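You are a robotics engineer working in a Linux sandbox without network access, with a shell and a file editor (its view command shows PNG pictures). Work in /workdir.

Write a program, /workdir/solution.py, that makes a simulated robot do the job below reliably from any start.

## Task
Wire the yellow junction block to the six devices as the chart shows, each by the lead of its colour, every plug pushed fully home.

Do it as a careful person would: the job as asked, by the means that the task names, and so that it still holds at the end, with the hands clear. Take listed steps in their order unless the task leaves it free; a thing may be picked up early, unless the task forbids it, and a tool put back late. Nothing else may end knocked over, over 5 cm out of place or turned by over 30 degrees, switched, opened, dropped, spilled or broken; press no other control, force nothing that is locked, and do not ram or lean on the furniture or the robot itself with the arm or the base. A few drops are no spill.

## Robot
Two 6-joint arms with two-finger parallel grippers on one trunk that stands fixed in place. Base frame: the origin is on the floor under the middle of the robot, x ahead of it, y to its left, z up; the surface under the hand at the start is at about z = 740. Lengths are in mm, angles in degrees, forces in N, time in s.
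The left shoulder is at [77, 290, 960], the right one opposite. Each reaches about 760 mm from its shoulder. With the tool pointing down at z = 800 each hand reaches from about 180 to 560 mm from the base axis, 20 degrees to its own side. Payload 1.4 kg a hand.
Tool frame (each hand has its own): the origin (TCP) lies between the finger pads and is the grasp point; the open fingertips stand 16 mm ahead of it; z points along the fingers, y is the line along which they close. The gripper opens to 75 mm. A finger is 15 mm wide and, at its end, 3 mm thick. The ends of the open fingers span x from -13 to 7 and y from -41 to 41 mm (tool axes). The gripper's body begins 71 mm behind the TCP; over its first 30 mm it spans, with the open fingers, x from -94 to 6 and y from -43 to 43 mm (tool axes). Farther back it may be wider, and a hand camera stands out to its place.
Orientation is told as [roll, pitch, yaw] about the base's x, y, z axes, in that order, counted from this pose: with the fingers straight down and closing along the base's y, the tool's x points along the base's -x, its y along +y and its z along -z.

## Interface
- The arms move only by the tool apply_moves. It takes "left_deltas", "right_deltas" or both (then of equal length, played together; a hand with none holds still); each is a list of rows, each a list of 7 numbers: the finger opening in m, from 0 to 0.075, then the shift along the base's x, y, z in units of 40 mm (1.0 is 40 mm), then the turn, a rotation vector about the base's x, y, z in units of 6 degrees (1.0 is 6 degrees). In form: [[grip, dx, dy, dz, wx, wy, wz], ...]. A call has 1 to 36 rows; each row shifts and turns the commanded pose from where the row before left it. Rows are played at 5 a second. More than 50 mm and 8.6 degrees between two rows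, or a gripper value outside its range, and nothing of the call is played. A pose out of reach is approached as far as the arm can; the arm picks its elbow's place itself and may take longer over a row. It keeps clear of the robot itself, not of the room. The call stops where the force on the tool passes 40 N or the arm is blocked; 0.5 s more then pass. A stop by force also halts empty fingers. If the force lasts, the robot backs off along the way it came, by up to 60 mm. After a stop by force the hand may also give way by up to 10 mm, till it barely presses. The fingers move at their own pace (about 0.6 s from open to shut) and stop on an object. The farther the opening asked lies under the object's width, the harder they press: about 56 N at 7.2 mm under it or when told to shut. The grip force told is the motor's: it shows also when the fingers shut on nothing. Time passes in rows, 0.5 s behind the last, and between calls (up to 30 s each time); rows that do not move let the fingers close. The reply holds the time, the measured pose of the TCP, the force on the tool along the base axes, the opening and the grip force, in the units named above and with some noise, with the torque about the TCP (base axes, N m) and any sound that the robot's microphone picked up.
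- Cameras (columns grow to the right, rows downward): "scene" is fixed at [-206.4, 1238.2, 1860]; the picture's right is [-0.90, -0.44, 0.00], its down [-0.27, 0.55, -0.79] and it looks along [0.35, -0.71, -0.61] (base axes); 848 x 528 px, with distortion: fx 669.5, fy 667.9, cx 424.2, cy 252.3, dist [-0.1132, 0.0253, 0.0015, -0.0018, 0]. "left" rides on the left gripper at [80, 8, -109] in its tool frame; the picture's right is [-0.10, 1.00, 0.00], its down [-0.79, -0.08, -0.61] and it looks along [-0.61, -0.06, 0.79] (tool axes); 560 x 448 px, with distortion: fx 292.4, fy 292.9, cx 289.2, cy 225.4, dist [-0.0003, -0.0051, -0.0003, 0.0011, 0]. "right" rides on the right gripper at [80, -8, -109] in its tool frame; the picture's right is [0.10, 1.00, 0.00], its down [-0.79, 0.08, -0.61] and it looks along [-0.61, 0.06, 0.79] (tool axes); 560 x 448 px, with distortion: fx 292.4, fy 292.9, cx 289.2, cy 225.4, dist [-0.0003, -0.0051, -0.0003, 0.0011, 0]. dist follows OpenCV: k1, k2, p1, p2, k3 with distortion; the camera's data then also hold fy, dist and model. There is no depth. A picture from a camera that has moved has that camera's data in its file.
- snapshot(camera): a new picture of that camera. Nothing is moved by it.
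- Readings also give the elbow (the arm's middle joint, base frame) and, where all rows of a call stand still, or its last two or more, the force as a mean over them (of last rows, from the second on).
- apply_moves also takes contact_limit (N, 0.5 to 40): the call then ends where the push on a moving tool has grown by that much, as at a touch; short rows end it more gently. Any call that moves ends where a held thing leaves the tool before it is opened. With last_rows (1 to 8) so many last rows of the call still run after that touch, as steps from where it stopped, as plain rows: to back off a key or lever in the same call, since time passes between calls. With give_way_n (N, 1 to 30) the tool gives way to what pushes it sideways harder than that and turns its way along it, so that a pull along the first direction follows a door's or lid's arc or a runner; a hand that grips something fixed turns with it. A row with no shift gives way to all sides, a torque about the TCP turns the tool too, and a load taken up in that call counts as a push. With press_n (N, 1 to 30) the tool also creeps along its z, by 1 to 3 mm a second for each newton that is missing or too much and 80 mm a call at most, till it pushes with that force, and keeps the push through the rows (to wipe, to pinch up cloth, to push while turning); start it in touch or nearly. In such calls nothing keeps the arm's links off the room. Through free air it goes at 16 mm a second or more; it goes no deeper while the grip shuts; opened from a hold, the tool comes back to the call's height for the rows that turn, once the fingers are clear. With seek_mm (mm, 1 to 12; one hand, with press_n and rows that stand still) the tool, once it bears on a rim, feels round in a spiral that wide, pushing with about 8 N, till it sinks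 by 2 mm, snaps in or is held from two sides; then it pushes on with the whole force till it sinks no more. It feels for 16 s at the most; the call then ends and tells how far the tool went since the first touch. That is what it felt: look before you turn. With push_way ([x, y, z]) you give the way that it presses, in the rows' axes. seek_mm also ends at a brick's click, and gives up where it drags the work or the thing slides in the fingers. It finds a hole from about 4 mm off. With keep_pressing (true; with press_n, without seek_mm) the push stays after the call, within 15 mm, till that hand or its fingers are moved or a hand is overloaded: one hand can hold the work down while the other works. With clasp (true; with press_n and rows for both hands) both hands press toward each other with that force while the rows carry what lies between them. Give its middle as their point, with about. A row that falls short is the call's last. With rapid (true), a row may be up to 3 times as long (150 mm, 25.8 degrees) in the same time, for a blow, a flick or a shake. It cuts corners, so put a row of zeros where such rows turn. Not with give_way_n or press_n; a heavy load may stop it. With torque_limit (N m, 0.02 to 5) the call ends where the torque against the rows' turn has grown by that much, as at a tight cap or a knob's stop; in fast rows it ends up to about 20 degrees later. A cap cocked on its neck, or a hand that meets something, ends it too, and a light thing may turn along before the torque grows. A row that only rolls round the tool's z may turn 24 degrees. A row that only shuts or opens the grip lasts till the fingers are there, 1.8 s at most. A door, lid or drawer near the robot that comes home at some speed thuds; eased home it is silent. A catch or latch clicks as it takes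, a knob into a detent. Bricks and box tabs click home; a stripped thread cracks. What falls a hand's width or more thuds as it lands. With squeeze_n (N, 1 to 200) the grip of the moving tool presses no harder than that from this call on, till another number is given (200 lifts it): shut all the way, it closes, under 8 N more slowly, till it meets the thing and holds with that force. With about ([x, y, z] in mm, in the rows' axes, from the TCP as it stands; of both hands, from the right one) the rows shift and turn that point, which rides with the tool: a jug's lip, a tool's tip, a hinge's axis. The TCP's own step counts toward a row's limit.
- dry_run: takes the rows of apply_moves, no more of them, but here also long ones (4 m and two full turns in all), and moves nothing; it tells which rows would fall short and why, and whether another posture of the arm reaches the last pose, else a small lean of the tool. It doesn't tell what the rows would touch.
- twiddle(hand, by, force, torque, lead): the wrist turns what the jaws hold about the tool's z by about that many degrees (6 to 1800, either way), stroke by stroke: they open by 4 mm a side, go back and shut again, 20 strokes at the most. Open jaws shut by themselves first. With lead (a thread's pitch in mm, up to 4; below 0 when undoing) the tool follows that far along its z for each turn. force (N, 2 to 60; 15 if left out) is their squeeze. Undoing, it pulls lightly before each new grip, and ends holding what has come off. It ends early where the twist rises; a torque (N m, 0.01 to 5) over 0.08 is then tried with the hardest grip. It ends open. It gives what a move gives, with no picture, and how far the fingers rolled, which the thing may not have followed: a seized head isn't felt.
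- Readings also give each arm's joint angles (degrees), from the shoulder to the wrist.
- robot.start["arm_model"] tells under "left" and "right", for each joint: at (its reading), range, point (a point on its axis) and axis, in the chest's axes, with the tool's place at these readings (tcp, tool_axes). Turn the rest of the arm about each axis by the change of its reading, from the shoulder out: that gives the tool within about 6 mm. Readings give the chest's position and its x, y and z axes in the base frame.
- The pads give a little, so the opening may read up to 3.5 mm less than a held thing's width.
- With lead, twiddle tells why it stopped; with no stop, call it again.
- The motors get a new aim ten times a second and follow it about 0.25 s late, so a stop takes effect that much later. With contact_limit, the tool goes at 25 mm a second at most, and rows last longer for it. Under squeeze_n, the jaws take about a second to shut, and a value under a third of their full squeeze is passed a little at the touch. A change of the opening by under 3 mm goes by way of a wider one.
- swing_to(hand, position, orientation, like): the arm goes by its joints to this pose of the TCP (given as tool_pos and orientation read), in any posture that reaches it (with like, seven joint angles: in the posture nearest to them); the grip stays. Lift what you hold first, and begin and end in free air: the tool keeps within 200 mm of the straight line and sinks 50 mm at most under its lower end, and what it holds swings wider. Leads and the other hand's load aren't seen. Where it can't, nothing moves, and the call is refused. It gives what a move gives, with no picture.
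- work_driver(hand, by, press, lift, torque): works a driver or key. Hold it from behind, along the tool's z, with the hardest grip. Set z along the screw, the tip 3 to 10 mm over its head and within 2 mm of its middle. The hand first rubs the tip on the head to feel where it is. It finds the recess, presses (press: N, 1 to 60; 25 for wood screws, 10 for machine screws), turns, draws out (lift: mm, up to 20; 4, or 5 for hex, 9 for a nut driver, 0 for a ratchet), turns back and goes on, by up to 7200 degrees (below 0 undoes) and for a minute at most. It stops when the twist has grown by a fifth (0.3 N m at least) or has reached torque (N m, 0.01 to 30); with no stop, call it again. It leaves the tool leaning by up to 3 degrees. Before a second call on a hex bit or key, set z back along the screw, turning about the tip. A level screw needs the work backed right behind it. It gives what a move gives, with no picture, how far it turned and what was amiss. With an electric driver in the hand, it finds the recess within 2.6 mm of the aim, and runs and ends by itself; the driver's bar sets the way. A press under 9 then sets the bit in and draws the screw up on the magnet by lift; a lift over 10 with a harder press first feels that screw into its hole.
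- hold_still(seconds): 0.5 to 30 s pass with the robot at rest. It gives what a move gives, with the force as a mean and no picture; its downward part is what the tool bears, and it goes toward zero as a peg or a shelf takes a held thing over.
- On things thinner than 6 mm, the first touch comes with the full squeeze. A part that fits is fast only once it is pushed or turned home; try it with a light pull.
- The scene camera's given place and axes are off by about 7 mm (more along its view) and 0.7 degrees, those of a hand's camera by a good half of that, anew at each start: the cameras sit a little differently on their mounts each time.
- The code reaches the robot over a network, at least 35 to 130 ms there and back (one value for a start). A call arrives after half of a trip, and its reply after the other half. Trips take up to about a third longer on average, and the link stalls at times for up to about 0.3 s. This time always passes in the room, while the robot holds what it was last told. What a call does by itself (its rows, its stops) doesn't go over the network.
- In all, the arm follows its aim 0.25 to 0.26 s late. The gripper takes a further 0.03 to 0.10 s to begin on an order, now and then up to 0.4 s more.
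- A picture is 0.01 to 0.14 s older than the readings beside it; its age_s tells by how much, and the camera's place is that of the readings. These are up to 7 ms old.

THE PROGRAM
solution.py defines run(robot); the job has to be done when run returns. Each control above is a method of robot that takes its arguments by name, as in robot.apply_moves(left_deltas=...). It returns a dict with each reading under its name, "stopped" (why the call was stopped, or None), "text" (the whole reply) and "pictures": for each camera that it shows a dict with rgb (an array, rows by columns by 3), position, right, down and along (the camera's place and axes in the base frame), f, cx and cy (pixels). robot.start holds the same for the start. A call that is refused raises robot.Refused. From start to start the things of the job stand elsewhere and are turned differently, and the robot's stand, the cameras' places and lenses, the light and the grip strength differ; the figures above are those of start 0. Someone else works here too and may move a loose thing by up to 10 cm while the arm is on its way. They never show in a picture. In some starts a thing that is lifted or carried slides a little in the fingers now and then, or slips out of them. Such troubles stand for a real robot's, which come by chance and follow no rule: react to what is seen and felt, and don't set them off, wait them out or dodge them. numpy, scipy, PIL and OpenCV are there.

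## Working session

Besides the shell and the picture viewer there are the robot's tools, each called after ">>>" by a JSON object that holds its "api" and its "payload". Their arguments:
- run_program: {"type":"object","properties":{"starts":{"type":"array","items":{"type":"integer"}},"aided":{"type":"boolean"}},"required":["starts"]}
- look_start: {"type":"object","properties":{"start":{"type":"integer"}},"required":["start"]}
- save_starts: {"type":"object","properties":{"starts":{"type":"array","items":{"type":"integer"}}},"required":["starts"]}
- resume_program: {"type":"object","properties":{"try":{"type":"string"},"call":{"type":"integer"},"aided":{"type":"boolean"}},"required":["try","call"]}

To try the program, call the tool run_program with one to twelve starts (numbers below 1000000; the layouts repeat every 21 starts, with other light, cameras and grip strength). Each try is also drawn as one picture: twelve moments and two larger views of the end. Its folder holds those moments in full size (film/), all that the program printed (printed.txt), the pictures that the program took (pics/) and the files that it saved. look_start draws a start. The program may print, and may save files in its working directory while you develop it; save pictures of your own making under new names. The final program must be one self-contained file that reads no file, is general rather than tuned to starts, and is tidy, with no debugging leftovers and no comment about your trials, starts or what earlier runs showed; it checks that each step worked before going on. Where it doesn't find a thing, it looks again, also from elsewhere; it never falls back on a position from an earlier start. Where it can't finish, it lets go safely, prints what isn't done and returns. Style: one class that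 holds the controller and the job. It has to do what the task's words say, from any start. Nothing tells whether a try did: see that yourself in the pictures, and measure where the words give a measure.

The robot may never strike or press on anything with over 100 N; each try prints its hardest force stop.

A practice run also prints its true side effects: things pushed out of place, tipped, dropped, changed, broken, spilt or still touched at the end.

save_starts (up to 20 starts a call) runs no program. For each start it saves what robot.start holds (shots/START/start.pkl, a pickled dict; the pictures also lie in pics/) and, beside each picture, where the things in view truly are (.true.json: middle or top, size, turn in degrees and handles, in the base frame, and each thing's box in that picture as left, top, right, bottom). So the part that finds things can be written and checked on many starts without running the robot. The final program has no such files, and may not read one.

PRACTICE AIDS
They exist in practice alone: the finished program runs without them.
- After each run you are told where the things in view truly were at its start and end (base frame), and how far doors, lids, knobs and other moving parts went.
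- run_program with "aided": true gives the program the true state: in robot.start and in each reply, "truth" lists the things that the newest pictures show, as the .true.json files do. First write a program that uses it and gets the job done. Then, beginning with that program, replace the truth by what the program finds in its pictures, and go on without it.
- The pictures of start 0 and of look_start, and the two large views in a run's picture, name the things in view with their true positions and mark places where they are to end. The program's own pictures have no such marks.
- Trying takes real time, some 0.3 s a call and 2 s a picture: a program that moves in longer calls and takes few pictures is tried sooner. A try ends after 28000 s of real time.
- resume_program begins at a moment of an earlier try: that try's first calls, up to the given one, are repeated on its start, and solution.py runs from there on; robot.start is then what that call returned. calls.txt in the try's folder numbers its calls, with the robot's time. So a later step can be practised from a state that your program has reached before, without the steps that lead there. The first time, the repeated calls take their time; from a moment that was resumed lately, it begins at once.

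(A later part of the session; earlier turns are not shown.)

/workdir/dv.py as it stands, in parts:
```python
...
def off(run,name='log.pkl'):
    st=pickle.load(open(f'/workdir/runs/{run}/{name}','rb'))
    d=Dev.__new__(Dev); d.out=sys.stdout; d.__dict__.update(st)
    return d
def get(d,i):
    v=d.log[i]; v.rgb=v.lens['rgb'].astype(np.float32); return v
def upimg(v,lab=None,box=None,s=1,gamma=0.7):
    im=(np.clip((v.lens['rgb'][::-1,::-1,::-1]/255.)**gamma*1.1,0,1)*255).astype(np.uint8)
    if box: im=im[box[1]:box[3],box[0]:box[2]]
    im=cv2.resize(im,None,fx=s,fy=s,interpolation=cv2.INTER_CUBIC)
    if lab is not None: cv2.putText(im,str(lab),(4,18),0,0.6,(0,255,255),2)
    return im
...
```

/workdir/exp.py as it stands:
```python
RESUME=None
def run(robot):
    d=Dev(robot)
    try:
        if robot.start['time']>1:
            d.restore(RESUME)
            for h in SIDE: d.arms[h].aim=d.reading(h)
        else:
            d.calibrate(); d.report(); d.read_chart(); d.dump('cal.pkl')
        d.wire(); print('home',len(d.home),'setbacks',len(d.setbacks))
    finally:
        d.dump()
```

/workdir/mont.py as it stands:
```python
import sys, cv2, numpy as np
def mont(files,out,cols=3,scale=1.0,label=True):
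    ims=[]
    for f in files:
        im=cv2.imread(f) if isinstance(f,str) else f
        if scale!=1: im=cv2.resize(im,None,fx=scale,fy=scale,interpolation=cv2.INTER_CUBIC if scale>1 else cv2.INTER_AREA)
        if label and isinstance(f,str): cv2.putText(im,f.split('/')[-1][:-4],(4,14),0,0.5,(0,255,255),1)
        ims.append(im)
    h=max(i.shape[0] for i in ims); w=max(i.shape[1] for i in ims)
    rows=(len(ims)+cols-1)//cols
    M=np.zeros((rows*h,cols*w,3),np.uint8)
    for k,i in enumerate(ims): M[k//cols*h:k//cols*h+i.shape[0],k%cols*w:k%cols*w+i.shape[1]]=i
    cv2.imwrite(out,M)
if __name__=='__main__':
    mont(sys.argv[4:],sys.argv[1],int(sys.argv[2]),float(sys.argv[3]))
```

>>> {"api": "run_program", "payload": {"starts": [0,1,4,5], "aided": true}}

```text
start 0: the program ran to its end; ended at 851 s after 638 calls; force stops 0; side effects: none; picture: runs/014_start0/film.png
truly, at the start (base frame, mm): grey lead middle [290.0, -1.0, 744.0]; grey plug middle [370.0, 116.0, 747.0], turned -56.0 degrees; grey plug middle [440.0, 10.0, 747.0], turned -68.0 degrees; orange lead middle [320.0, 250.0, 743.0]; orange plug middle [457.0, 271.0, 747.0], turned -99.0 degrees; orange plug middle [444.0, 188.0, 747.0], turned -99.0 degrees; green lead middle [322.0, -350.0, 743.0]; green plug middle [429.0, -262.0, 747.0], turned -68.0 degrees; green plug middle [460.0, -340.0, 747.0], turned -68.0 degrees; purple lead middle [297.0, 360.0, 743.0]; purple plug middle [430.0, 399.0, 747.0], turned -91.0 degrees; purple plug middle [428.0, 315.0, 747.0], turned -91.0 degrees; black lead middle [331.0, 99.0, 743.0]; black plug middle [464.0, 136.0, 747.0], turned -90.0 degrees; black plug middle [463.0, 52.0, 747.0], turned -93.0 degrees; yellow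 lead middle [343.0, -107.0, 743.0]
truly, at the end (base frame, mm): grey lead middle [406.0, -28.0, 766.0]; grey plug middle [514.0, -166.0, 780.0], turned 89.0 degrees; grey plug middle [514.0, 119.0, 780.0], turned -89.0 degrees; orange lead middle [408.0, 232.0, 764.0]; orange plug middle [514.0, 82.0, 780.0], turned -91.0 degrees; orange plug middle [514.0, 369.0, 780.0], turned 90.0 degrees; green lead middle [420.0, 166.0, 770.0]; green plug middle [514.0, 44.0, 780.0], turned -91.0 degrees; green plug middle [514.0, 292.0, 781.0], turned -89.0 degrees; purple lead middle [390.0, 112.0, 760.0]; purple plug middle [514.0, 216.0, 780.0], turned -89.0 degrees; purple plug middle [513.0, 6.0, 781.0], turned -91.0 degrees; black lead middle [308.0, -98.0, 755.0]; black plug middle [511.0, -33.0, 780.0], turned -88.0 degrees; black plug middle [215.0, -274.0, 748.0], turned 170.0 degrees; yellow lead middle [388.0, -157.0, 758.0]
home 11 setbacks 0

start 1: the program crashed; ended at 96 s after 54 calls; force stops 0; side effects: none; picture: runs/014_start1/film.png
truly, at the start (base frame, mm): grey lead middle [335.0, -50.0, 743.0]; grey plug middle [471.0, -21.0, 747.0], turned -96.0 degrees; grey plug middle [462.0, -105.0, 747.0], turned -96.0 degrees; orange lead middle [266.0, 198.0, 743.0]; orange plug middle [394.0, 251.0, 747.0], turned -85.0 degrees; orange plug middle [402.0, 168.0, 747.0], turned -85.0 degrees; green lead middle [255.0, -250.0, 743.0]; green plug middle [371.0, -174.0, 747.0], turned -74.0 degrees; green plug middle [394.0, -255.0, 747.0], turned -74.0 degrees; purple lead middle [339.0, 370.0, 743.0]; purple plug middle [475.0, 395.0, 747.0], turned -97.0 degrees; purple plug middle [465.0, 312.0, 747.0], turned -97.0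 degrees; black lead middle [344.0, 90.0, 743.0]; black plug middle [477.0, 127.0, 747.0], turned -92.0 degrees; black plug middle [475.0, 43.0, 747.0], turned -92.0 degrees; yellow lead middle [340.0, -219.0, 745.0]
truly, at the end (base frame, mm): grey lead middle [335.0, -50.0, 743.0]; grey plug middle [471.0, -21.0, 747.0], turned -96.0 degrees; grey plug middle [462.0, -105.0, 747.0], turned -96.0 degrees; orange lead middle [266.0, 198.0, 743.0]; orange plug middle [394.0, 251.0, 747.0], turned -85.0 degrees; orange plug middle [402.0, 168.0, 747.0], turned -85.0 degrees; green lead middle [255.0, -250.0, 743.0]; green plug middle [371.0, -174.0, 747.0], turned -74.0 degrees; green plug middle [394.0, -255.0, 747.0], turned -74.0 degrees; purple lead middle [339.0, 370.0, 743.0]; purple plug middle [475.0, 395.0, 747.0], turned -97.0 degrees; purple plug middle [465.0, 312.0, 747.0], turned -97.0 degrees; black lead middle [344.0, 90.0, 743.0]; black plug middle [477.0, 127.0, 747.0], turned -92.0 degrees; black plug middle [475.0, 43.0, 747.0], turned -92.0 degrees; yellow lead middle [340.0, -219.0, 745.0]
Traceback (most recent call last):
  File "solution.py", line 1358, in run
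    d.calibrate(); d.report(); d.read_chart(); d.dump('cal.pkl')
                               ~~~~~~~~~~~~^^
  File "solution.py", line 838, in read_chart
    raise Trouble("the chart could not be read")
<run_path>.Trouble: the chart could not be read

start 4: the program ran to its end; ended at 898 s after 689 calls; force stops 0; side effects: none; picture: runs/014_start4/film.png
truly, at the start (base frame, mm): grey lead middle [318.0, -137.0, 744.0]; grey plug middle [401.0, -27.0, 747.0], turned -56.0 degrees; grey plug middle [452.0, -95.0, 747.0], turned -57.0 degrees; orange lead middle [321.0, 270.0, 745.0]; orange plug middle [449.0, 299.0, 748.0], turned 112.0 degrees; orange plug middle [438.0, 233.0, 747.0], turned 63.0 degrees; green lead middle [319.0, -345.0, 743.0]; green plug middle [444.0, -286.0, 747.0], turned -82.0 degrees; green plug middle [455.0, -370.0, 747.0], turned -82.0 degrees; purple lead middle [306.0, 389.0, 743.0]; purple plug middle [444.0, 407.0, 747.0], turned -100.0 degrees; purple plug middle [429.0, 325.0, 747.0], turned -100.0 degrees; black lead middle [341.0, 133.0, 743.0]; black plug middle [476.0, 137.0, 747.0], turned -105.0 degrees; black plug middle [462.0, 61.0, 747.0], turned -104.0 degrees; yellow lead middle [287.0, -191.0, 743.0]
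truly, at the end (base frame, mm): grey lead middle [402.0, -24.0, 767.0]; grey plug middle [513.0, 119.0, 781.0], turned -89.0 degrees; grey plug middle [514.0, -166.0, 780.0], turned -91.0 degrees; orange lead middle [404.0, 227.0, 762.0]; orange plug middle [514.0, 82.0, 779.0], turned 89.0 degrees; orange plug middle [514.0, 370.0, 780.0], turned 90.0 degrees; green lead middle [396.0, 165.0, 763.0]; green plug middle [514.0, 293.0, 780.0], turned -90.0 degrees; green plug middle [514.0, 44.0, 780.0], turned -91.0 degrees; purple lead middle [391.0, 109.0, 757.0]; purple plug middle [514.0, 216.0, 780.0], turned -90.0 degrees; purple plug middle [514.0, 6.0, 780.0], turned -90.0 degrees; black lead middle [404.0, -178.0, 759.0]; black plug middle [514.0, -32.0, 780.0], turned -90.0 degrees; black plug middle [514.0, -320.0, 780.0], turned -90.0 degrees; yellow lead middle [398.0, -166.0, 773.0]
home 12 setbacks 2

start 5: the program crashed; ended at 96 s after 54 calls; force stops 0; side effects: none; picture: runs/014_start5/film.png
truly, at the start (base frame, mm): grey lead middle [335.0, -91.0, 743.0]; grey plug middle [445.0, -6.0, 747.0], turned -70.0 degrees; grey plug middle [474.0, -85.0, 747.0], turned -70.0 degrees; orange lead middle [285.0, 168.0, 743.0]; orange plug middle [423.0, 184.0, 747.0], turned -101.0 degrees; orange plug middle [407.0, 101.0, 747.0], turned -101.0 degrees; green lead middle [283.0, -275.0, 743.0]; green plug middle [419.0, -287.0, 747.0], turned -113.0 degrees; green plug middle [391.0, -363.0, 747.0], turned -110.0 degrees; purple lead middle [270.0, 335.0, 743.0]; purple plug middle [385.0, 413.0, 747.0], turned -73.0 degrees; purple plug middle [409.0, 332.0, 747.0], turned -73.0 degrees; black lead middle [276.0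, 103.0, 744.0]; black plug middle [410.0, 137.0, 747.0], turned -93.0 degrees; black plug middle [406.0, 53.0, 747.0], turned -93.0 degrees; yellow lead middle [286.0, -193.0, 745.0]
truly, at the end (base frame, mm): grey lead middle [335.0, -91.0, 743.0]; grey plug middle [445.0, -6.0, 747.0], turned -70.0 degrees; grey plug middle [474.0, -85.0, 747.0], turned -70.0 degrees; orange lead middle [285.0, 168.0, 743.0]; orange plug middle [423.0, 184.0, 747.0], turned -101.0 degrees; orange plug middle [407.0, 101.0, 747.0], turned -101.0 degrees; green lead middle [283.0, -275.0, 743.0]; green plug middle [419.0, -287.0, 747.0], turned -113.0 degrees; green plug middle [391.0, -363.0, 747.0], turned -110.0 degrees; purple lead middle [270.0, 335.0, 743.0]; purple plug middle [385.0, 413.0, 747.0], turned -73.0 degrees; purple plug middle [409.0, 332.0, 747.0], turned -73.0 degrees; black lead middle [276.0, 103.0, 744.0]; black plug middle [410.0, 137.0, 747.0], turned -93.0 degrees; black plug middle [406.0, 53.0, 747.0], turned -93.0 degrees; yellow lead middle [286.0, -193.0, 745.0]
Traceback (most recent call last):
  File "solution.py", line 1358, in run
    d.calibrate(); d.report(); d.read_chart(); d.dump('cal.pkl')
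                               ~~~~~~~~~~~~^^
  File "solution.py", line 838, in read_chart
    raise Trouble("the chart could not be read")
<run_path>.Trouble: the chart could not be read
```

```bash
cd /workdir && ls runs | tail -5 && grep -h chart runs/014_start*/dev.txt | cut -c1-200; cat > t9.py <<'E'
from dv import *
ims=[]
for r in ('014_start1','014_start5'):
    d=off(r)
    for i in range(len(d.log)-6,len(d.log)):
        ims.append(upimg(get(d,i),f'{r} {i} {d.log[i].hand}',(0,130,560,448),0.8,gamma=1))
mont(ims,'tmp/a.png',4)
E
python3 t9.py
```

```text
013_start2
014_start0
014_start1
014_start4
014_start5
# 83.5 chart ['grey', 'orange', 'green', 'purple', 'black', 'yellow'] [-191.  344.  267.  190. -345. -268.] [0.97 0.94 0.96 0.83 0.95 0.  ]
# 71.0 chart ['grey', 'orange', 'green', 'purple', 'black', 'yellow'] [-191.  345.  268.  191. -345. -268.] [0.96 0.99 0.98 0.98 0.89 0.  ]
```

View /workdir/tmp/a.png

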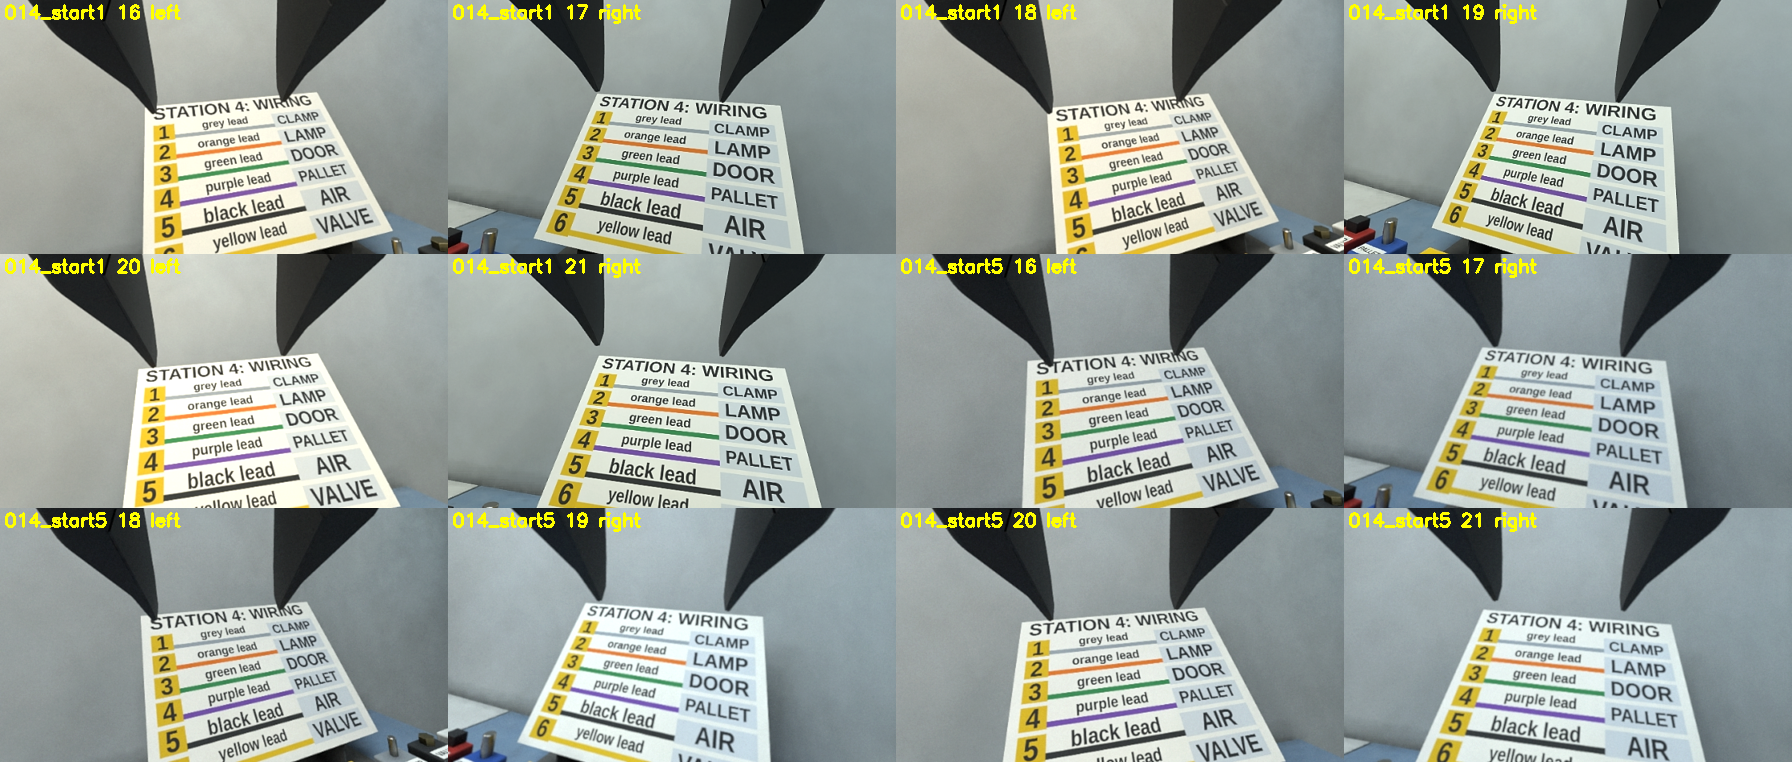

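```bash
cd /workdir && ls && wc -l src/*.py exp.py && cat src/a_head.py
```

```text
__pycache__
build.sh
devbase.py
dv.py
exp.py
geo.py
kinfit.py
lg.sh
lib.py
mont.py
pics
runs
sfm.py
sfmuse.py
sh.py
shots
solution.py
src
src_v1
start0
t1.py
t2.py
t3.py
t4.py
t5.py
t6.py
t7.py
t8.py
t9.py
tmp
vis.py
  237 src/a_head.py
  257 src/b_plug.py
   63 src/b_zchart.py
  281 src/c_ctrl.py
  448 src/d_job.py
   63 src/dev.py
   12 exp.py
 1361 total
"""Wires the junction block to the six devices as the chart shows.

Places are in mm in the station frame: its origin is on the bench under the middle
of the block's front face, x points into the sockets, y to the left and z up.
Poses are 4 x 4 matrices.
"""
from itertools import combinations, permutations, product
from types import SimpleNamespace

import cv2
import numpy as np
from scipy.optimize import least_squares, linear_sum_assignment
from scipy.spatial.transform import Rotation

SIDE = {"left": 1, "right": -1}
JOINTS = [0, 1, 3, 4, 5, 6]        # the readings that stand for real joints
USUAL_POSTURE = np.array([20.0, 25, 105, 30, 95, 20])
BENCH_Z = 740.0                    # in the base frame, refined by the cameras
SOCKET_Z = 38.0
SOCKET_PITCH = 38.0
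OPEN = 75.0
FINGERTIP = np.array([6.5, 0.0, 16.0])   # rear corner of the fingertips, tool frame
X, Y, Z = np.eye(3)
STILL = np.zeros(3)
LEAN = 25.0                        # of the fingers, so that they clear the boxes
HOLD_AT = -25.0                    # where along a plug the fingertips' rear corner comes down
AJAR = 26.0                        # the opening that goes round one plug
CARRY_Z = 75.0
HOIST_Z = 590.0                    # a lead that is held this high by one plug hangs free
CABLE = 430.0                      # length between the plugs
BOX_TOP = 72.0
TOUCH_Z = 2.5                      # height of FINGERTIP when the pads touch the bench
GIVE = np.array([0.2, 0.2, 0.2, 6.1, 5.6, 5.7])   # degrees that each joint yields per N m


class Trouble(Exception):
    """A step did not work."""


# ---------------------------------------------------------------- geometry

def unit(v):
    return v / np.linalg.norm(v)


def spin(vector):
    """Rotation matrix of a rotation vector in degrees."""
    return cv2.Rodrigues(np.radians(np.asarray(vector, float)))[0]


def turn_of(matrix):
    """Rotation vector, in degrees, of a rotation matrix."""
    return Rotation.from_matrix(matrix).as_rotvec(degrees=True)


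def frame(rotation=np.eye(3), place=(0, 0, 0)):
    pose = np.eye(4)
    pose[:3, :3], pose[:3, 3] = rotation, place
    return pose


def inverse(pose):
    return frame(pose[:3, :3].T, -pose[:3, :3].T @ pose[:3, 3])


def carry(pose, points):
    return np.asarray(points, float) @ pose[:3, :3].T + pose[:3, 3]


def shifted(pose, by):
    return frame(pose[:3, :3], pose[:3, 3] + by)


def tool_pose(place, lean=0.0, yaw=0.0, roll=0.0):
    """Fingers down, leant forward by `lean` and then turned by `yaw` degrees."""
    return frame(spin(yaw * Z) @ spin(-lean * Y) @ spin(roll * X) @ np.diag([-1.0, 1, -1]), place)


def gap(pose, goal):
    """Shift and turn that take `pose` to `goal`."""
    return goal[:3, 3] - pose[:3, 3], turn_of(goal[:3, :3] @ pose[:3, :3].T)


def heading(direction):
    return np.degrees(np.arctan2(direction[1], direction[0]))


def level(yaw):
    return np.array([np.cos(np.radians(yaw)), np.sin(np.radians(yaw)), 0.0])


def forward(model, angles):
    """Tool pose, joint axes and points on them for six joint angles."""
    rotation, place, axes, points = np.eye(3), np.zeros(3), [], []
    for axis, point, angle in zip(model.axes, model.points, angles - model.angles):
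        axes.append(rotation @ axis)
        points.append(rotation @ point + place)
        rotation = rotation @ spin(axis * angle)
        place = points[-1] - rotation @ point
    return frame(rotation, place) @ model.tool, np.array(axes), np.array(points)


def backward(model, goal, angles):
    """Joint angles near `angles` that put the tool at `goal`, or None."""
    for _ in range(25):
        pose, axes, points = forward(model, angles)
        shift, turn = gap(pose, goal)
        if np.abs(shift).max() < 0.01 and np.abs(turn).max() < 0.002:
            return angles
        jacobian = np.vstack([np.radians(np.cross(axes, pose[:3, 3] - points)).T, 4 * axes.T])
        step = np.linalg.solve(jacobian.T @ jacobian + 1e-3 * np.eye(6), jacobian.T @ np.r_[shift, 4 * turn])
        angles = angles + step * min(1.0, 25 / np.abs(step).max())
    return None


def hand_weight(model, angles):
    """Torque of the hand's own weight about each joint, in N m; the joints yield to it."""
    pose, axes, points = forward(model, angles)
    middle = (2 * points[5] + pose[:3, 3]) / 3
    return np.einsum("ij,ij->i", axes, np.cross(middle - points, -Z)) * 0.01


# ---------------------------------------------------------------- pictures

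def project(lens, camera, points):
    """Pixels at which a camera at pose `camera` sees `points`."""
    seen = (np.asarray(points, float) - camera[:3, 3]) @ camera[:3, :3]
    depth = np.maximum(seen[..., 2], 1.0)
    x, y = np.clip(seen[..., 0] / depth, -2, 2), np.clip(seen[..., 1] / depth, -2, 2)
    k1, k2, p1, p2 = lens["dist"][:4]
    r2 = x * x + y * y
    bulge = 1 + k1 * r2 + k2 * r2 * r2
    return np.stack([lens["f"] * (x * bulge + 2 * p1 * x * y + p2 * (r2 + 2 * x * x)) + lens["cx"],
                     lens["fy"] * (y * bulge + p1 * (r2 + 2 * y * y) + 2 * p2 * x * y) + lens["cy"]], -1)


def rays(lens, camera, pixels):
    matrix = np.array([[lens["f"], 0, lens["cx"]], [0, lens["fy"], lens["cy"]], [0, 0, 1]])
    flat = cv2.undistortPoints(np.asarray(pixels, float).reshape(-1, 1, 2), matrix, np.asarray(lens["dist"], float))
    return np.c_[flat.reshape(-1, 2), np.ones(len(flat))] @ camera[:3, :3].T


def on_plane(lens, camera, pixels, normal, offset):
    """Where the rays through `pixels` meet the plane normal . p = offset."""
    ray = rays(lens, camera, pixels)
    return camera[:3, 3] + ray * ((offset - camera[:3, 3] @ normal) / (ray @ normal))[:, None]


def sample(image, pixels):
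    """Values of `image` at an array of pixels (rows by columns by 2); NaN outside."""
    pixels = pixels.astype(np.float32)
    return cv2.remap(image.astype(np.float32, copy=False), pixels[..., 0], pixels[..., 1], cv2.INTER_LINEAR,
                     borderMode=cv2.BORDER_CONSTANT, borderValue=(np.nan,) * 3)


def grid(origin, across, down, columns, rows):
    """Points of a plane: `across` and `down` are the steps from one to the next."""
    return origin + np.arange(rows)[:, None, None] * down + np.arange(columns)[None, :, None] * across


def peaks(score, radius, least):
    """Rows and columns of the local maxima of `score`, best first."""
    top = cv2.dilate(score, np.ones((2 * radius + 1,) * 2, np.uint8))
    found = np.argwhere((score >= top) & (score > least))
    return found[np.argsort(-score[tuple(found.T)])]


def find_rings(patch, scale):
    """Centres (column, row) of the sockets in a head-on picture with `scale` pixels per mm.

    All edges of a socket are circles about one centre, and its middle is dark.
    """
    smooth = cv2.GaussianBlur(np.sqrt(patch), (0, 0), 0.35 * scale)
    gx, gy = (np.nan_to_num(cv2.Sobel(smooth, -1, *order)) for order in ((1, 0), (0, 1)))
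    xx, yy, xy = (gx * gx).sum(2), (gy * gy).sum(2), (gx * gy).sum(2)
    damp = 1 / np.sqrt(xx + yy + 1e-3)
    reach = int(10.5 * scale)
    v, u = np.mgrid[-reach:reach + 1, -reach:reach + 1].astype(np.float32)
    radius, angle = np.hypot(u, v) / scale, np.arctan2(v, u)
    band = ((radius > 1.5) & (radius < 10)) / np.maximum(radius, 3)
    radial = (cv2.filter2D((xx - yy) * damp, -1, band * np.cos(2 * angle))
              + cv2.filter2D(2 * xy * damp, -1, band * np.sin(2 * angle)))
    score = radial / (cv2.filter2D((xx + yy) * damp, -1, band) + 0.25 * band.sum())
    rim = (np.abs(radius - 3.2) < 0.8).astype(np.float32)
    for part in (np.maximum(np.cos(angle - way), 0) * rim for way in np.arange(4) * np.pi / 2):
        outward = cv2.filter2D(gx.sum(2), -1, part * np.cos(angle)) + cv2.filter2D(gy.sum(2), -1, part * np.sin(angle))
        score[outward < 0.4 * part.sum()] = 0
    centres = []
    for row, column in peaks(score, reach, 0.5):
        if min(row, column, score.shape[0] - 1 - row, score.shape[1] - 1 - column) < reach:
            continue
        window = np.s_[row - reach:row + reach + 1, column - reach:column + reach + 1]
        a, b, c, centre = xx[window], yy[window], xy[window], np.zeros(2)
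        for _ in range(4):
            du, dv = u - centre[0], v - centre[1]
            askew = (b * du * du - 2 * c * du * dv + a * dv * dv) / (a + b + 1e-6)
            weight = (np.hypot(du, dv) < 10 * scale) / (1 + askew / (0.8 * scale) ** 2) ** 2
            normal = np.array([[(weight * b).sum(), -(weight * c).sum()], [-(weight * c).sum(), (weight * a).sum()]])
            centre = np.linalg.solve(normal, [(weight * (b * u - c * v)).sum(), (weight * (a * v - c * u)).sum()])
        shell = (np.hypot(u - centre[0], v - centre[1]) / scale / 0.75).astype(int)
        inside = shell < 12
        values, shell = np.nan_to_num(smooth[window])[inside], shell[inside]
        means = np.stack([np.bincount(shell, channel) for channel in values.T], 1) / np.bincount(shell).clip(1)[:, None]
        if (values - means[shell]).var(0).sum() < min(0.55 * values.var(0).sum(), values.var(0).sum() - 0.15):
            centres.append(centre + (column, row))
    return np.reshape(centres, (-1, 2))


def find_block_row(points):
    """Indices of the six evenly spaced points (y, z) that are the block's sockets, left to right."""
    best, least = None, 4.0
    for first, last in permutations(range(len(points)), 2):
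        span = points[first] - points[last]
        if not (3.5 * SOCKET_PITCH < span[0] < 7 * SOCKET_PITCH and abs(span[1]) < 0.25 * span[0]):
            continue
        distance = np.linalg.norm(points - (points[first] - np.linspace(0, 1, 6)[:, None] * span)[:, None], axis=2)
        if distance.min(1).max() < least:
            best, least = distance.argmin(1), distance.min(1).max()
    return best


def find_fingertip(grey, near):
    """Pixel of the dark fingertip that points up the picture within 25 pixels of `near`."""
    zoom, half = 4, 30
    corner = np.round(near) - half
    patch = sample(grey, grid(corner, np.array([1, 0]) / zoom, np.array([0, 1]) / zoom, 2 * half * zoom, 80 * zoom))
    edge = (np.percentile(patch[-20 * zoom:], 20) + np.median(patch[:10 * zoom])) / 2
    dark = cv2.morphologyEx((patch < edge).astype(np.uint8), cv2.MORPH_OPEN, np.ones((5, 5), np.uint8))
    labels = cv2.connectedComponents(dark)[1]
    if not labels[-1].any():
        return None
    finger = labels == np.bincount(labels[-1][labels[-1] > 0]).argmax()
    top = finger.any(1).argmax()
    span = np.flatnonzero(finger[min(top + 2 * zoom, len(finger) - 1)])
    if top == 0 or len(span) > 12 * zoom:
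        return None
    return corner + np.array([span.mean(), top]) / zoom
```

```bash
cd /workdir && cat src/c_ctrl.py
```

```text
class Wiring:
    """The controller of the two arms, and the job."""

    def __init__(self, robot):
        self.robot = robot
        self.reply = robot.start
        chest = frame(Rotation.from_matrix(np.transpose(self.reply["chest axes"])).as_matrix(),
                      self.reply["chest position"])
        self.arms = {}
        for hand, told in self.reply["arm_model"].items():
            axes = np.array([unit(np.array(told["axis"][j])) for j in JOINTS]) @ chest[:3, :3].T
            tool = frame(Rotation.from_matrix(np.transpose(told["tool_axes"])).as_matrix(), told["tcp"])
            model = SimpleNamespace(axes=axes, points=carry(chest, told["point"])[JOINTS], tool=chest @ tool,
                                    angles=np.array(told["at"])[JOINTS], limits=np.array(told["range"])[JOINTS])
            self.arms[hand] = SimpleNamespace(model=model, aim=self.reading(hand), grip=OPEN, mount=None,
                                              offsets=np.zeros(12), mount_error=np.zeros(6), fingertips=None)
        self.sag = np.array([0, 0.25, 0, 0.4, 0.4, 0])     # degrees per N m
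        self.station = frame(place=(0, 0, BENCH_Z))      # in the base frame
        self.sockets = []                                # y of each; the first six are the block's
        self.wanted = {}                                 # colour that belongs in each socket
        self.pluggers = {}                               # hands that can plug into each socket
        self.pushed = set()                              # sockets whose plug was heard to snap home
        self.home = set()                                # those of them that are still filled
        self.sights = []                                 # the latest pictures of the whole bench
        self.setbacks = []                               # colour and place of each try that led nowhere
        self.views = []                                  # pictures that the calibration rests on

    # ------------------------------------------------------------ where the hands are

    def reading(self, hand):
        """The tool's pose in the base frame, as the motors tell it."""
        turn = Rotation.from_euler("xyz", self.reply[hand + "_orientation"], degrees=True).as_matrix()
        return frame(turn @ np.diag([-1.0, 1, -1]), self.reply[hand + "_tool_pos"])

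    def joints(self, hand, pose):
        """Joint readings, finer than told, for a pose that was just read."""
        told = np.array(self.reply[hand + "_joint angles"])[JOINTS]
        angles = backward(self.arms[hand].model, pose, told)
        return told if angles is None else angles

    def joint_error(self, hand, angles, weight=None):
        """How far the joints truly stand from their readings."""
        arm = self.arms[hand]
        weight = hand_weight(arm.model, angles) if weight is None else weight
        return arm.offsets[:6] + arm.offsets[6:] * (angles - USUAL_POSTURE) / 50 + self.sag * weight

    def true_pose(self, hand, angles, weight=None):
        angles = angles + self.joint_error(hand, angles, weight)
        return inverse(self.station) @ forward(self.arms[hand].model, angles)[0]

    def tool(self, hand):
        return self.true_pose(hand, self.joints(hand, self.reading(hand)))

    def mount(self, hand):
        """The camera's pose in the tool frame."""
        arm = self.arms[hand]
        return arm.mount @ frame(spin(arm.mount_error[3:]), arm.mount_error[:3])

    def camera(self, view):
        return self.true_pose(view.hand, view.angles, view.weight) @ self.mount(view.hand)

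    def posture(self, hand, pose, margin=1.0):
        """Joint readings at which the tool truly is at `pose`, or None if the arm can't get there."""
        arm = self.arms[hand]
        goal = self.station @ pose
        bearing = -SIDE[hand] * heading(goal[:3, 3] - arm.model.points[0])
        twist = bearing + SIDE[hand] * heading(np.cross(goal[:3, 1], Z))
        angles = backward(arm.model, goal, np.r_[bearing, USUAL_POSTURE[1:5], twist])
        if angles is None:
            return None
        angles = angles - self.joint_error(hand, angles - self.joint_error(hand, angles))
        inside = (angles > arm.model.limits[:, 0] + margin) & (angles < arm.model.limits[:, 1] - margin)
        return angles if inside.all() else None

    # ------------------------------------------------------------ moving

    def play(self, rows, **options):
        """Plays rows of (opening in mm, shift in mm, turn in degrees) for one hand or both."""
        length = max(map(len, rows.values()))
        deltas = {}
        for hand, own in rows.items():
            own = own + [(own[-1][0], np.zeros(3), np.zeros(3))] * (length - len(own))
            deltas[hand] = [[grip / 1000, *map(float, shift / 40), *map(float, turn / 6)] for grip, shift, turn in own]
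        for first in range(0, length, 36):
            self.reply = self.robot.apply_moves(
                **{hand + "_deltas": own[first:first + 36] for hand, own in deltas.items()}, **options)
            cut_short = self.reply["stopped"] or ("out of reach" if "out of reach" in self.reply["text"] else None)
            if cut_short:
                break
        for hand, own in rows.items():
            arm = self.arms[hand]
            arm.grip = own[-1][0]
            for _, shift, turn in own:
                arm.aim = frame(spin(turn) @ arm.aim[:3, :3], arm.aim[:3, 3] + shift)
            if cut_short or "press_n" in options:
                arm.aim = self.reading(hand)
        return cut_short

    def rows_to(self, hand, poses, step, grip=None):
        arm = self.arms[hand]
        rows, last, grip = [], arm.aim, arm.grip if grip is None else grip
        for pose in poses:
            angles = self.posture(hand, pose)
            if angles is None:
                raise Trouble(f"the {hand} hand cannot reach {pose[:3, 3].round()}")
            goal = forward(arm.model, angles)[0]
            shift, turn = gap(last, goal)
            count = int(max(np.linalg.norm(shift) / step, np.linalg.norm(turn) / 6)) + 1
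            rows += [(grip, shift / count, turn / count)] * count
            last = goal
        return rows

    def move(self, hand, *poses, step=30, grip=None, rest=0, **options):
        """Takes the tool through `poses`, `step` mm a row, and rests for `rest` rows."""
        grip = self.arms[hand].grip if grip is None else grip
        return self.play({hand: self.rows_to(hand, poses, step, grip) + [(grip, STILL, STILL)] * max(rest, not poses)}, **options)

    def set_grip(self, hand, grip, **options):
        return self.play({hand: [(grip, np.zeros(3), np.zeros(3))]}, **options)

    def look(self, hand):
        picture = self.robot.snapshot(camera=hand)["pictures"][hand]
        axes = np.stack([picture["right"], picture["down"], picture["along"]], 1)
        given = frame(Rotation.from_matrix(axes).as_matrix(), picture["position"])
        arm = self.arms[hand]
        if arm.mount is None:
            arm.mount = inverse(self.reading(hand)) @ given
        angles = self.joints(hand, given @ inverse(arm.mount))
        return SimpleNamespace(hand=hand, lens=picture, rgb=picture["rgb"].astype(np.float32), angles=angles,
                               weight=hand_weight(arm.model, angles), opening=self.reply[hand + "_width"], sockets={})

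    # ------------------------------------------------------------ calibration

    def rings_in(self, view, left=520, right=-520, margin=25):
        """Places (y, z) on the front plane at which a picture shows sockets, and their pixels."""
        camera, scale = self.camera(view), 2
        corner = np.array([0, left, SOCKET_Z + margin])
        points = grid(corner, -Y / scale, -Z / scale, int((left - right) * scale), 2 * margin * scale)
        found = corner - find_rings(sample(view.rgb, project(view.lens, camera, points)), scale) @ [Y, Z] / scale
        return found[:, 1:], project(view.lens, camera, found)

    def socket(self, index):
        return np.array([0, self.sockets[index], SOCKET_Z])

    def fit(self):
        """Fits the station's place, the arms' joint offsets and the cameras' mounts to the views."""
        def pack():
            return np.concatenate([self.station[:3, 3], [heading(self.station[:3, 0])], self.sag]
                                  + [np.r_[arm.offsets, arm.mount_error] for arm in self.arms.values()]
                                  + [self.sockets[6:]])

        def unpack(values):
            self.station, self.sag = frame(spin(values[3] * Z), values[:3]), values[4:10]
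            for arm, own in zip(self.arms.values(), values[10:46].reshape(2, 18)):
                arm.offsets, arm.mount_error = own[:12], own[12:]
            self.sockets[6:] = values[46:]

        def misfit(values):
            unpack(values)
            off = [project(view.lens, self.camera(view), [self.socket(k) for k in view.sockets])
                   - list(view.sockets.values()) for view in self.views]
            for hand, arm in self.arms.items():
                if arm.fingertips is not None:
                    lens, points, pixels = arm.fingertips
                    off.append(3 * (project(lens, self.mount(hand), points) - pixels))
            off = np.concatenate(off).ravel() / 0.6
            return np.r_[off / (1 + (off / 4) ** 2) ** 0.25, (values - usual) / spread]

        start = pack()
        usual = np.r_[start[:2], BENCH_Z, 0, 0, 0.25, 0, 0.4, 0.4, 0, np.zeros(36), start[46:]]
        spread = np.r_[200, 200, 0.3, 10, 0.01, 0.05, 0.05, 0.15, 0.2, 0.01,
                       np.tile([2] * 6 + [0.4] * 6 + [4] * 3 + [0.4] * 3, 2), np.full(len(start) - 46, 50)]
        unpack(least_squares(misfit, start, method="lm", x_scale=np.minimum(spread, 2), ftol=1e-4).x)

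    def find_block(self, view):
        """Finds the block's six sockets in a picture, however far off the arm's readings are."""
        hsv = cv2.cvtColor(view.rgb / 255, cv2.COLOR_RGB2HSV)
        yellow = (np.abs(hsv[..., 0] - 50) < 14) & (hsv[..., 1] > 0.5)
        yellow = cv2.morphologyEx(yellow.astype(np.uint8), cv2.MORPH_OPEN, np.ones((7, 7), np.uint8))
        count, _, stats, centres = cv2.connectedComponentsWithStats(yellow)
        if count < 2:
            return False
        if not self.views:
            middle = on_plane(view.lens, self.camera(view), centres[1 + stats[1:, 4].argmax()], Z, 45)[0]
            self.station = shifted(self.station, (middle - 15 * X) * (1, 1, 0))
            self.sockets = list(SOCKET_PITCH * (2.5 - np.arange(6)))
        places, pixels = self.rings_in(view, 200, -200, 80)
        row = find_block_row(places)
        if row is None:
            return False
        view.sockets = dict(enumerate(pixels[row]))
        self.views.append(view)
        self.fit()
        return True

    def add_view(self, view, discover):
        """Adds the sockets that a picture shows to the calibration; unknown ones are devices'."""
        for reach in (12, 4):
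            places, pixels = self.rings_in(view)
            view.sockets = {}
            for (y, z), pixel in zip(places, pixels):
                off = np.hypot(np.array(self.sockets) - y, z - SOCKET_Z)
                if off.min() < reach:
                    view.sockets[int(off.argmin())] = pixel
                elif discover and reach == 4 and abs(z - SOCKET_Z) < 3 and off.min() > 45:
                    view.sockets[len(self.sockets)] = pixel
                    self.sockets.append(y)
            self.views = [other for other in self.views if other is not view]
            if len(view.sockets) < 2:
                return
            self.views.append(view)
            self.fit()

    def find_fingertips(self, hand):
        """The open fingertips in the hand's own pictures tell where its camera sits."""
        views = [view for view in self.views if view.hand == hand and view.opening > OPEN - 1]
        grey = np.percentile([view.rgb.mean(2) for view in views], 80, axis=0)
        points = FINGERTIP + np.outer([-1, 1], (OPEN / 2 + 1.5) * Y)
        pixels = [find_fingertip(grey, near) for near in project(views[0].lens, self.arms[hand].mount, points)]
        if any(pixel is None for pixel in pixels):
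            raise Trouble(f"the {hand} fingertips were not found")
        self.arms[hand].fingertips = views[0].lens, points, np.array(pixels)
        self.fit()

    def park(self, hand):
        self.move(hand, inverse(self.station) @ tool_pose((330, SIDE[hand] * 320, 985), 8), grip=OPEN, rest=2)

    def calibrate(self):
        for hand in SIDE:
            self.park(hand)
        for hand, side in SIDE.items():
            for x, y, z, lean, yaw in ((360, 60, 960, 45, 0), (330, 0, 1000, 35, 0), (350, 150, 1000, 35, 0)):
                self.move(hand, inverse(self.station) @ tool_pose((x, side * y, z), lean, side * yaw), rest=2)
                view = self.look(hand)
                if self.find_block(view):
                    break
            else:
                raise Trouble("the junction block was not found")
            self.add_view(view, True)
            for x, y, z, lean, yaw in ((-130, -30, 130, 45, -15), (-170, 30, 85, 30, 25), (-80, 130, 85, 42, 0),
                                       (-200, 170, 85, 30, -25), (-90, 290, 90, 42, 0), (-190, 340, 110, 32, -10),
                                       (-170, 220, 200, 30, 0)):
                self.move(hand, tool_pose((x, side * y, z), lean, side * yaw), rest=2)
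                self.add_view(self.look(hand), True)
            self.find_fingertips(hand)
            self.park(hand)

    # ------------------------------------------------------------ reading the chart

    def hidden(self, view):
        return hand_mask(view.lens, self.mount(view.hand), view.opening)

    def labels(self, socket):
        """The lettering under a device's socket, from each picture that shows it well."""
        points = grid(np.array([0, self.sockets[socket] + 26, 21]), -Y / 3, -Z / 3, 157, 60)
        for view in self.views:
            pixels = project(view.lens, self.camera(view), points)
            if (sample(self.hidden(view), pixels) < 0.5).all() and np.linalg.norm(pixels[0, 0] - pixels[0, -1]) > 45:
                yield lettering(sample(view.rgb, pixels))

    def read_chart(self):
        """Learns which colour belongs in each socket: the chart's names are matched with the devices' labels."""
        labels = [np.reshape(list(self.labels(socket)), (-1, 96 * 20)) for socket in range(6, len(self.sockets))]
        for y, z, lean in ((90, 310, 62), (140, 330, 60), (40, 300, 66)):
            for hand, side in SIDE.items():
                self.move(hand, tool_pose((-140, side * y, z), lean, -side * y / 10), rest=2)
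                view = self.look(hand)
                self.park(hand)
                rows = chart_rows(view.rgb, self.hidden(view))
                if rows is None:
                    continue
                colours, words = rows
                alike = np.transpose([(own @ words.T).max(0, initial=0) for own in labels])
                order, devices = linear_sum_assignment(-alike)
                self.note('chart', colours, np.round(self.sockets)[devices + 6], alike[order, devices].round(2))
                if len(order) == 6 and np.sort(alike[order, devices])[1] > 0.6:
                    self.wanted = dict(zip([*range(6), *map(int, devices + 6)], colours * 2))
                    return
        raise Trouble("the chart could not be read")
```

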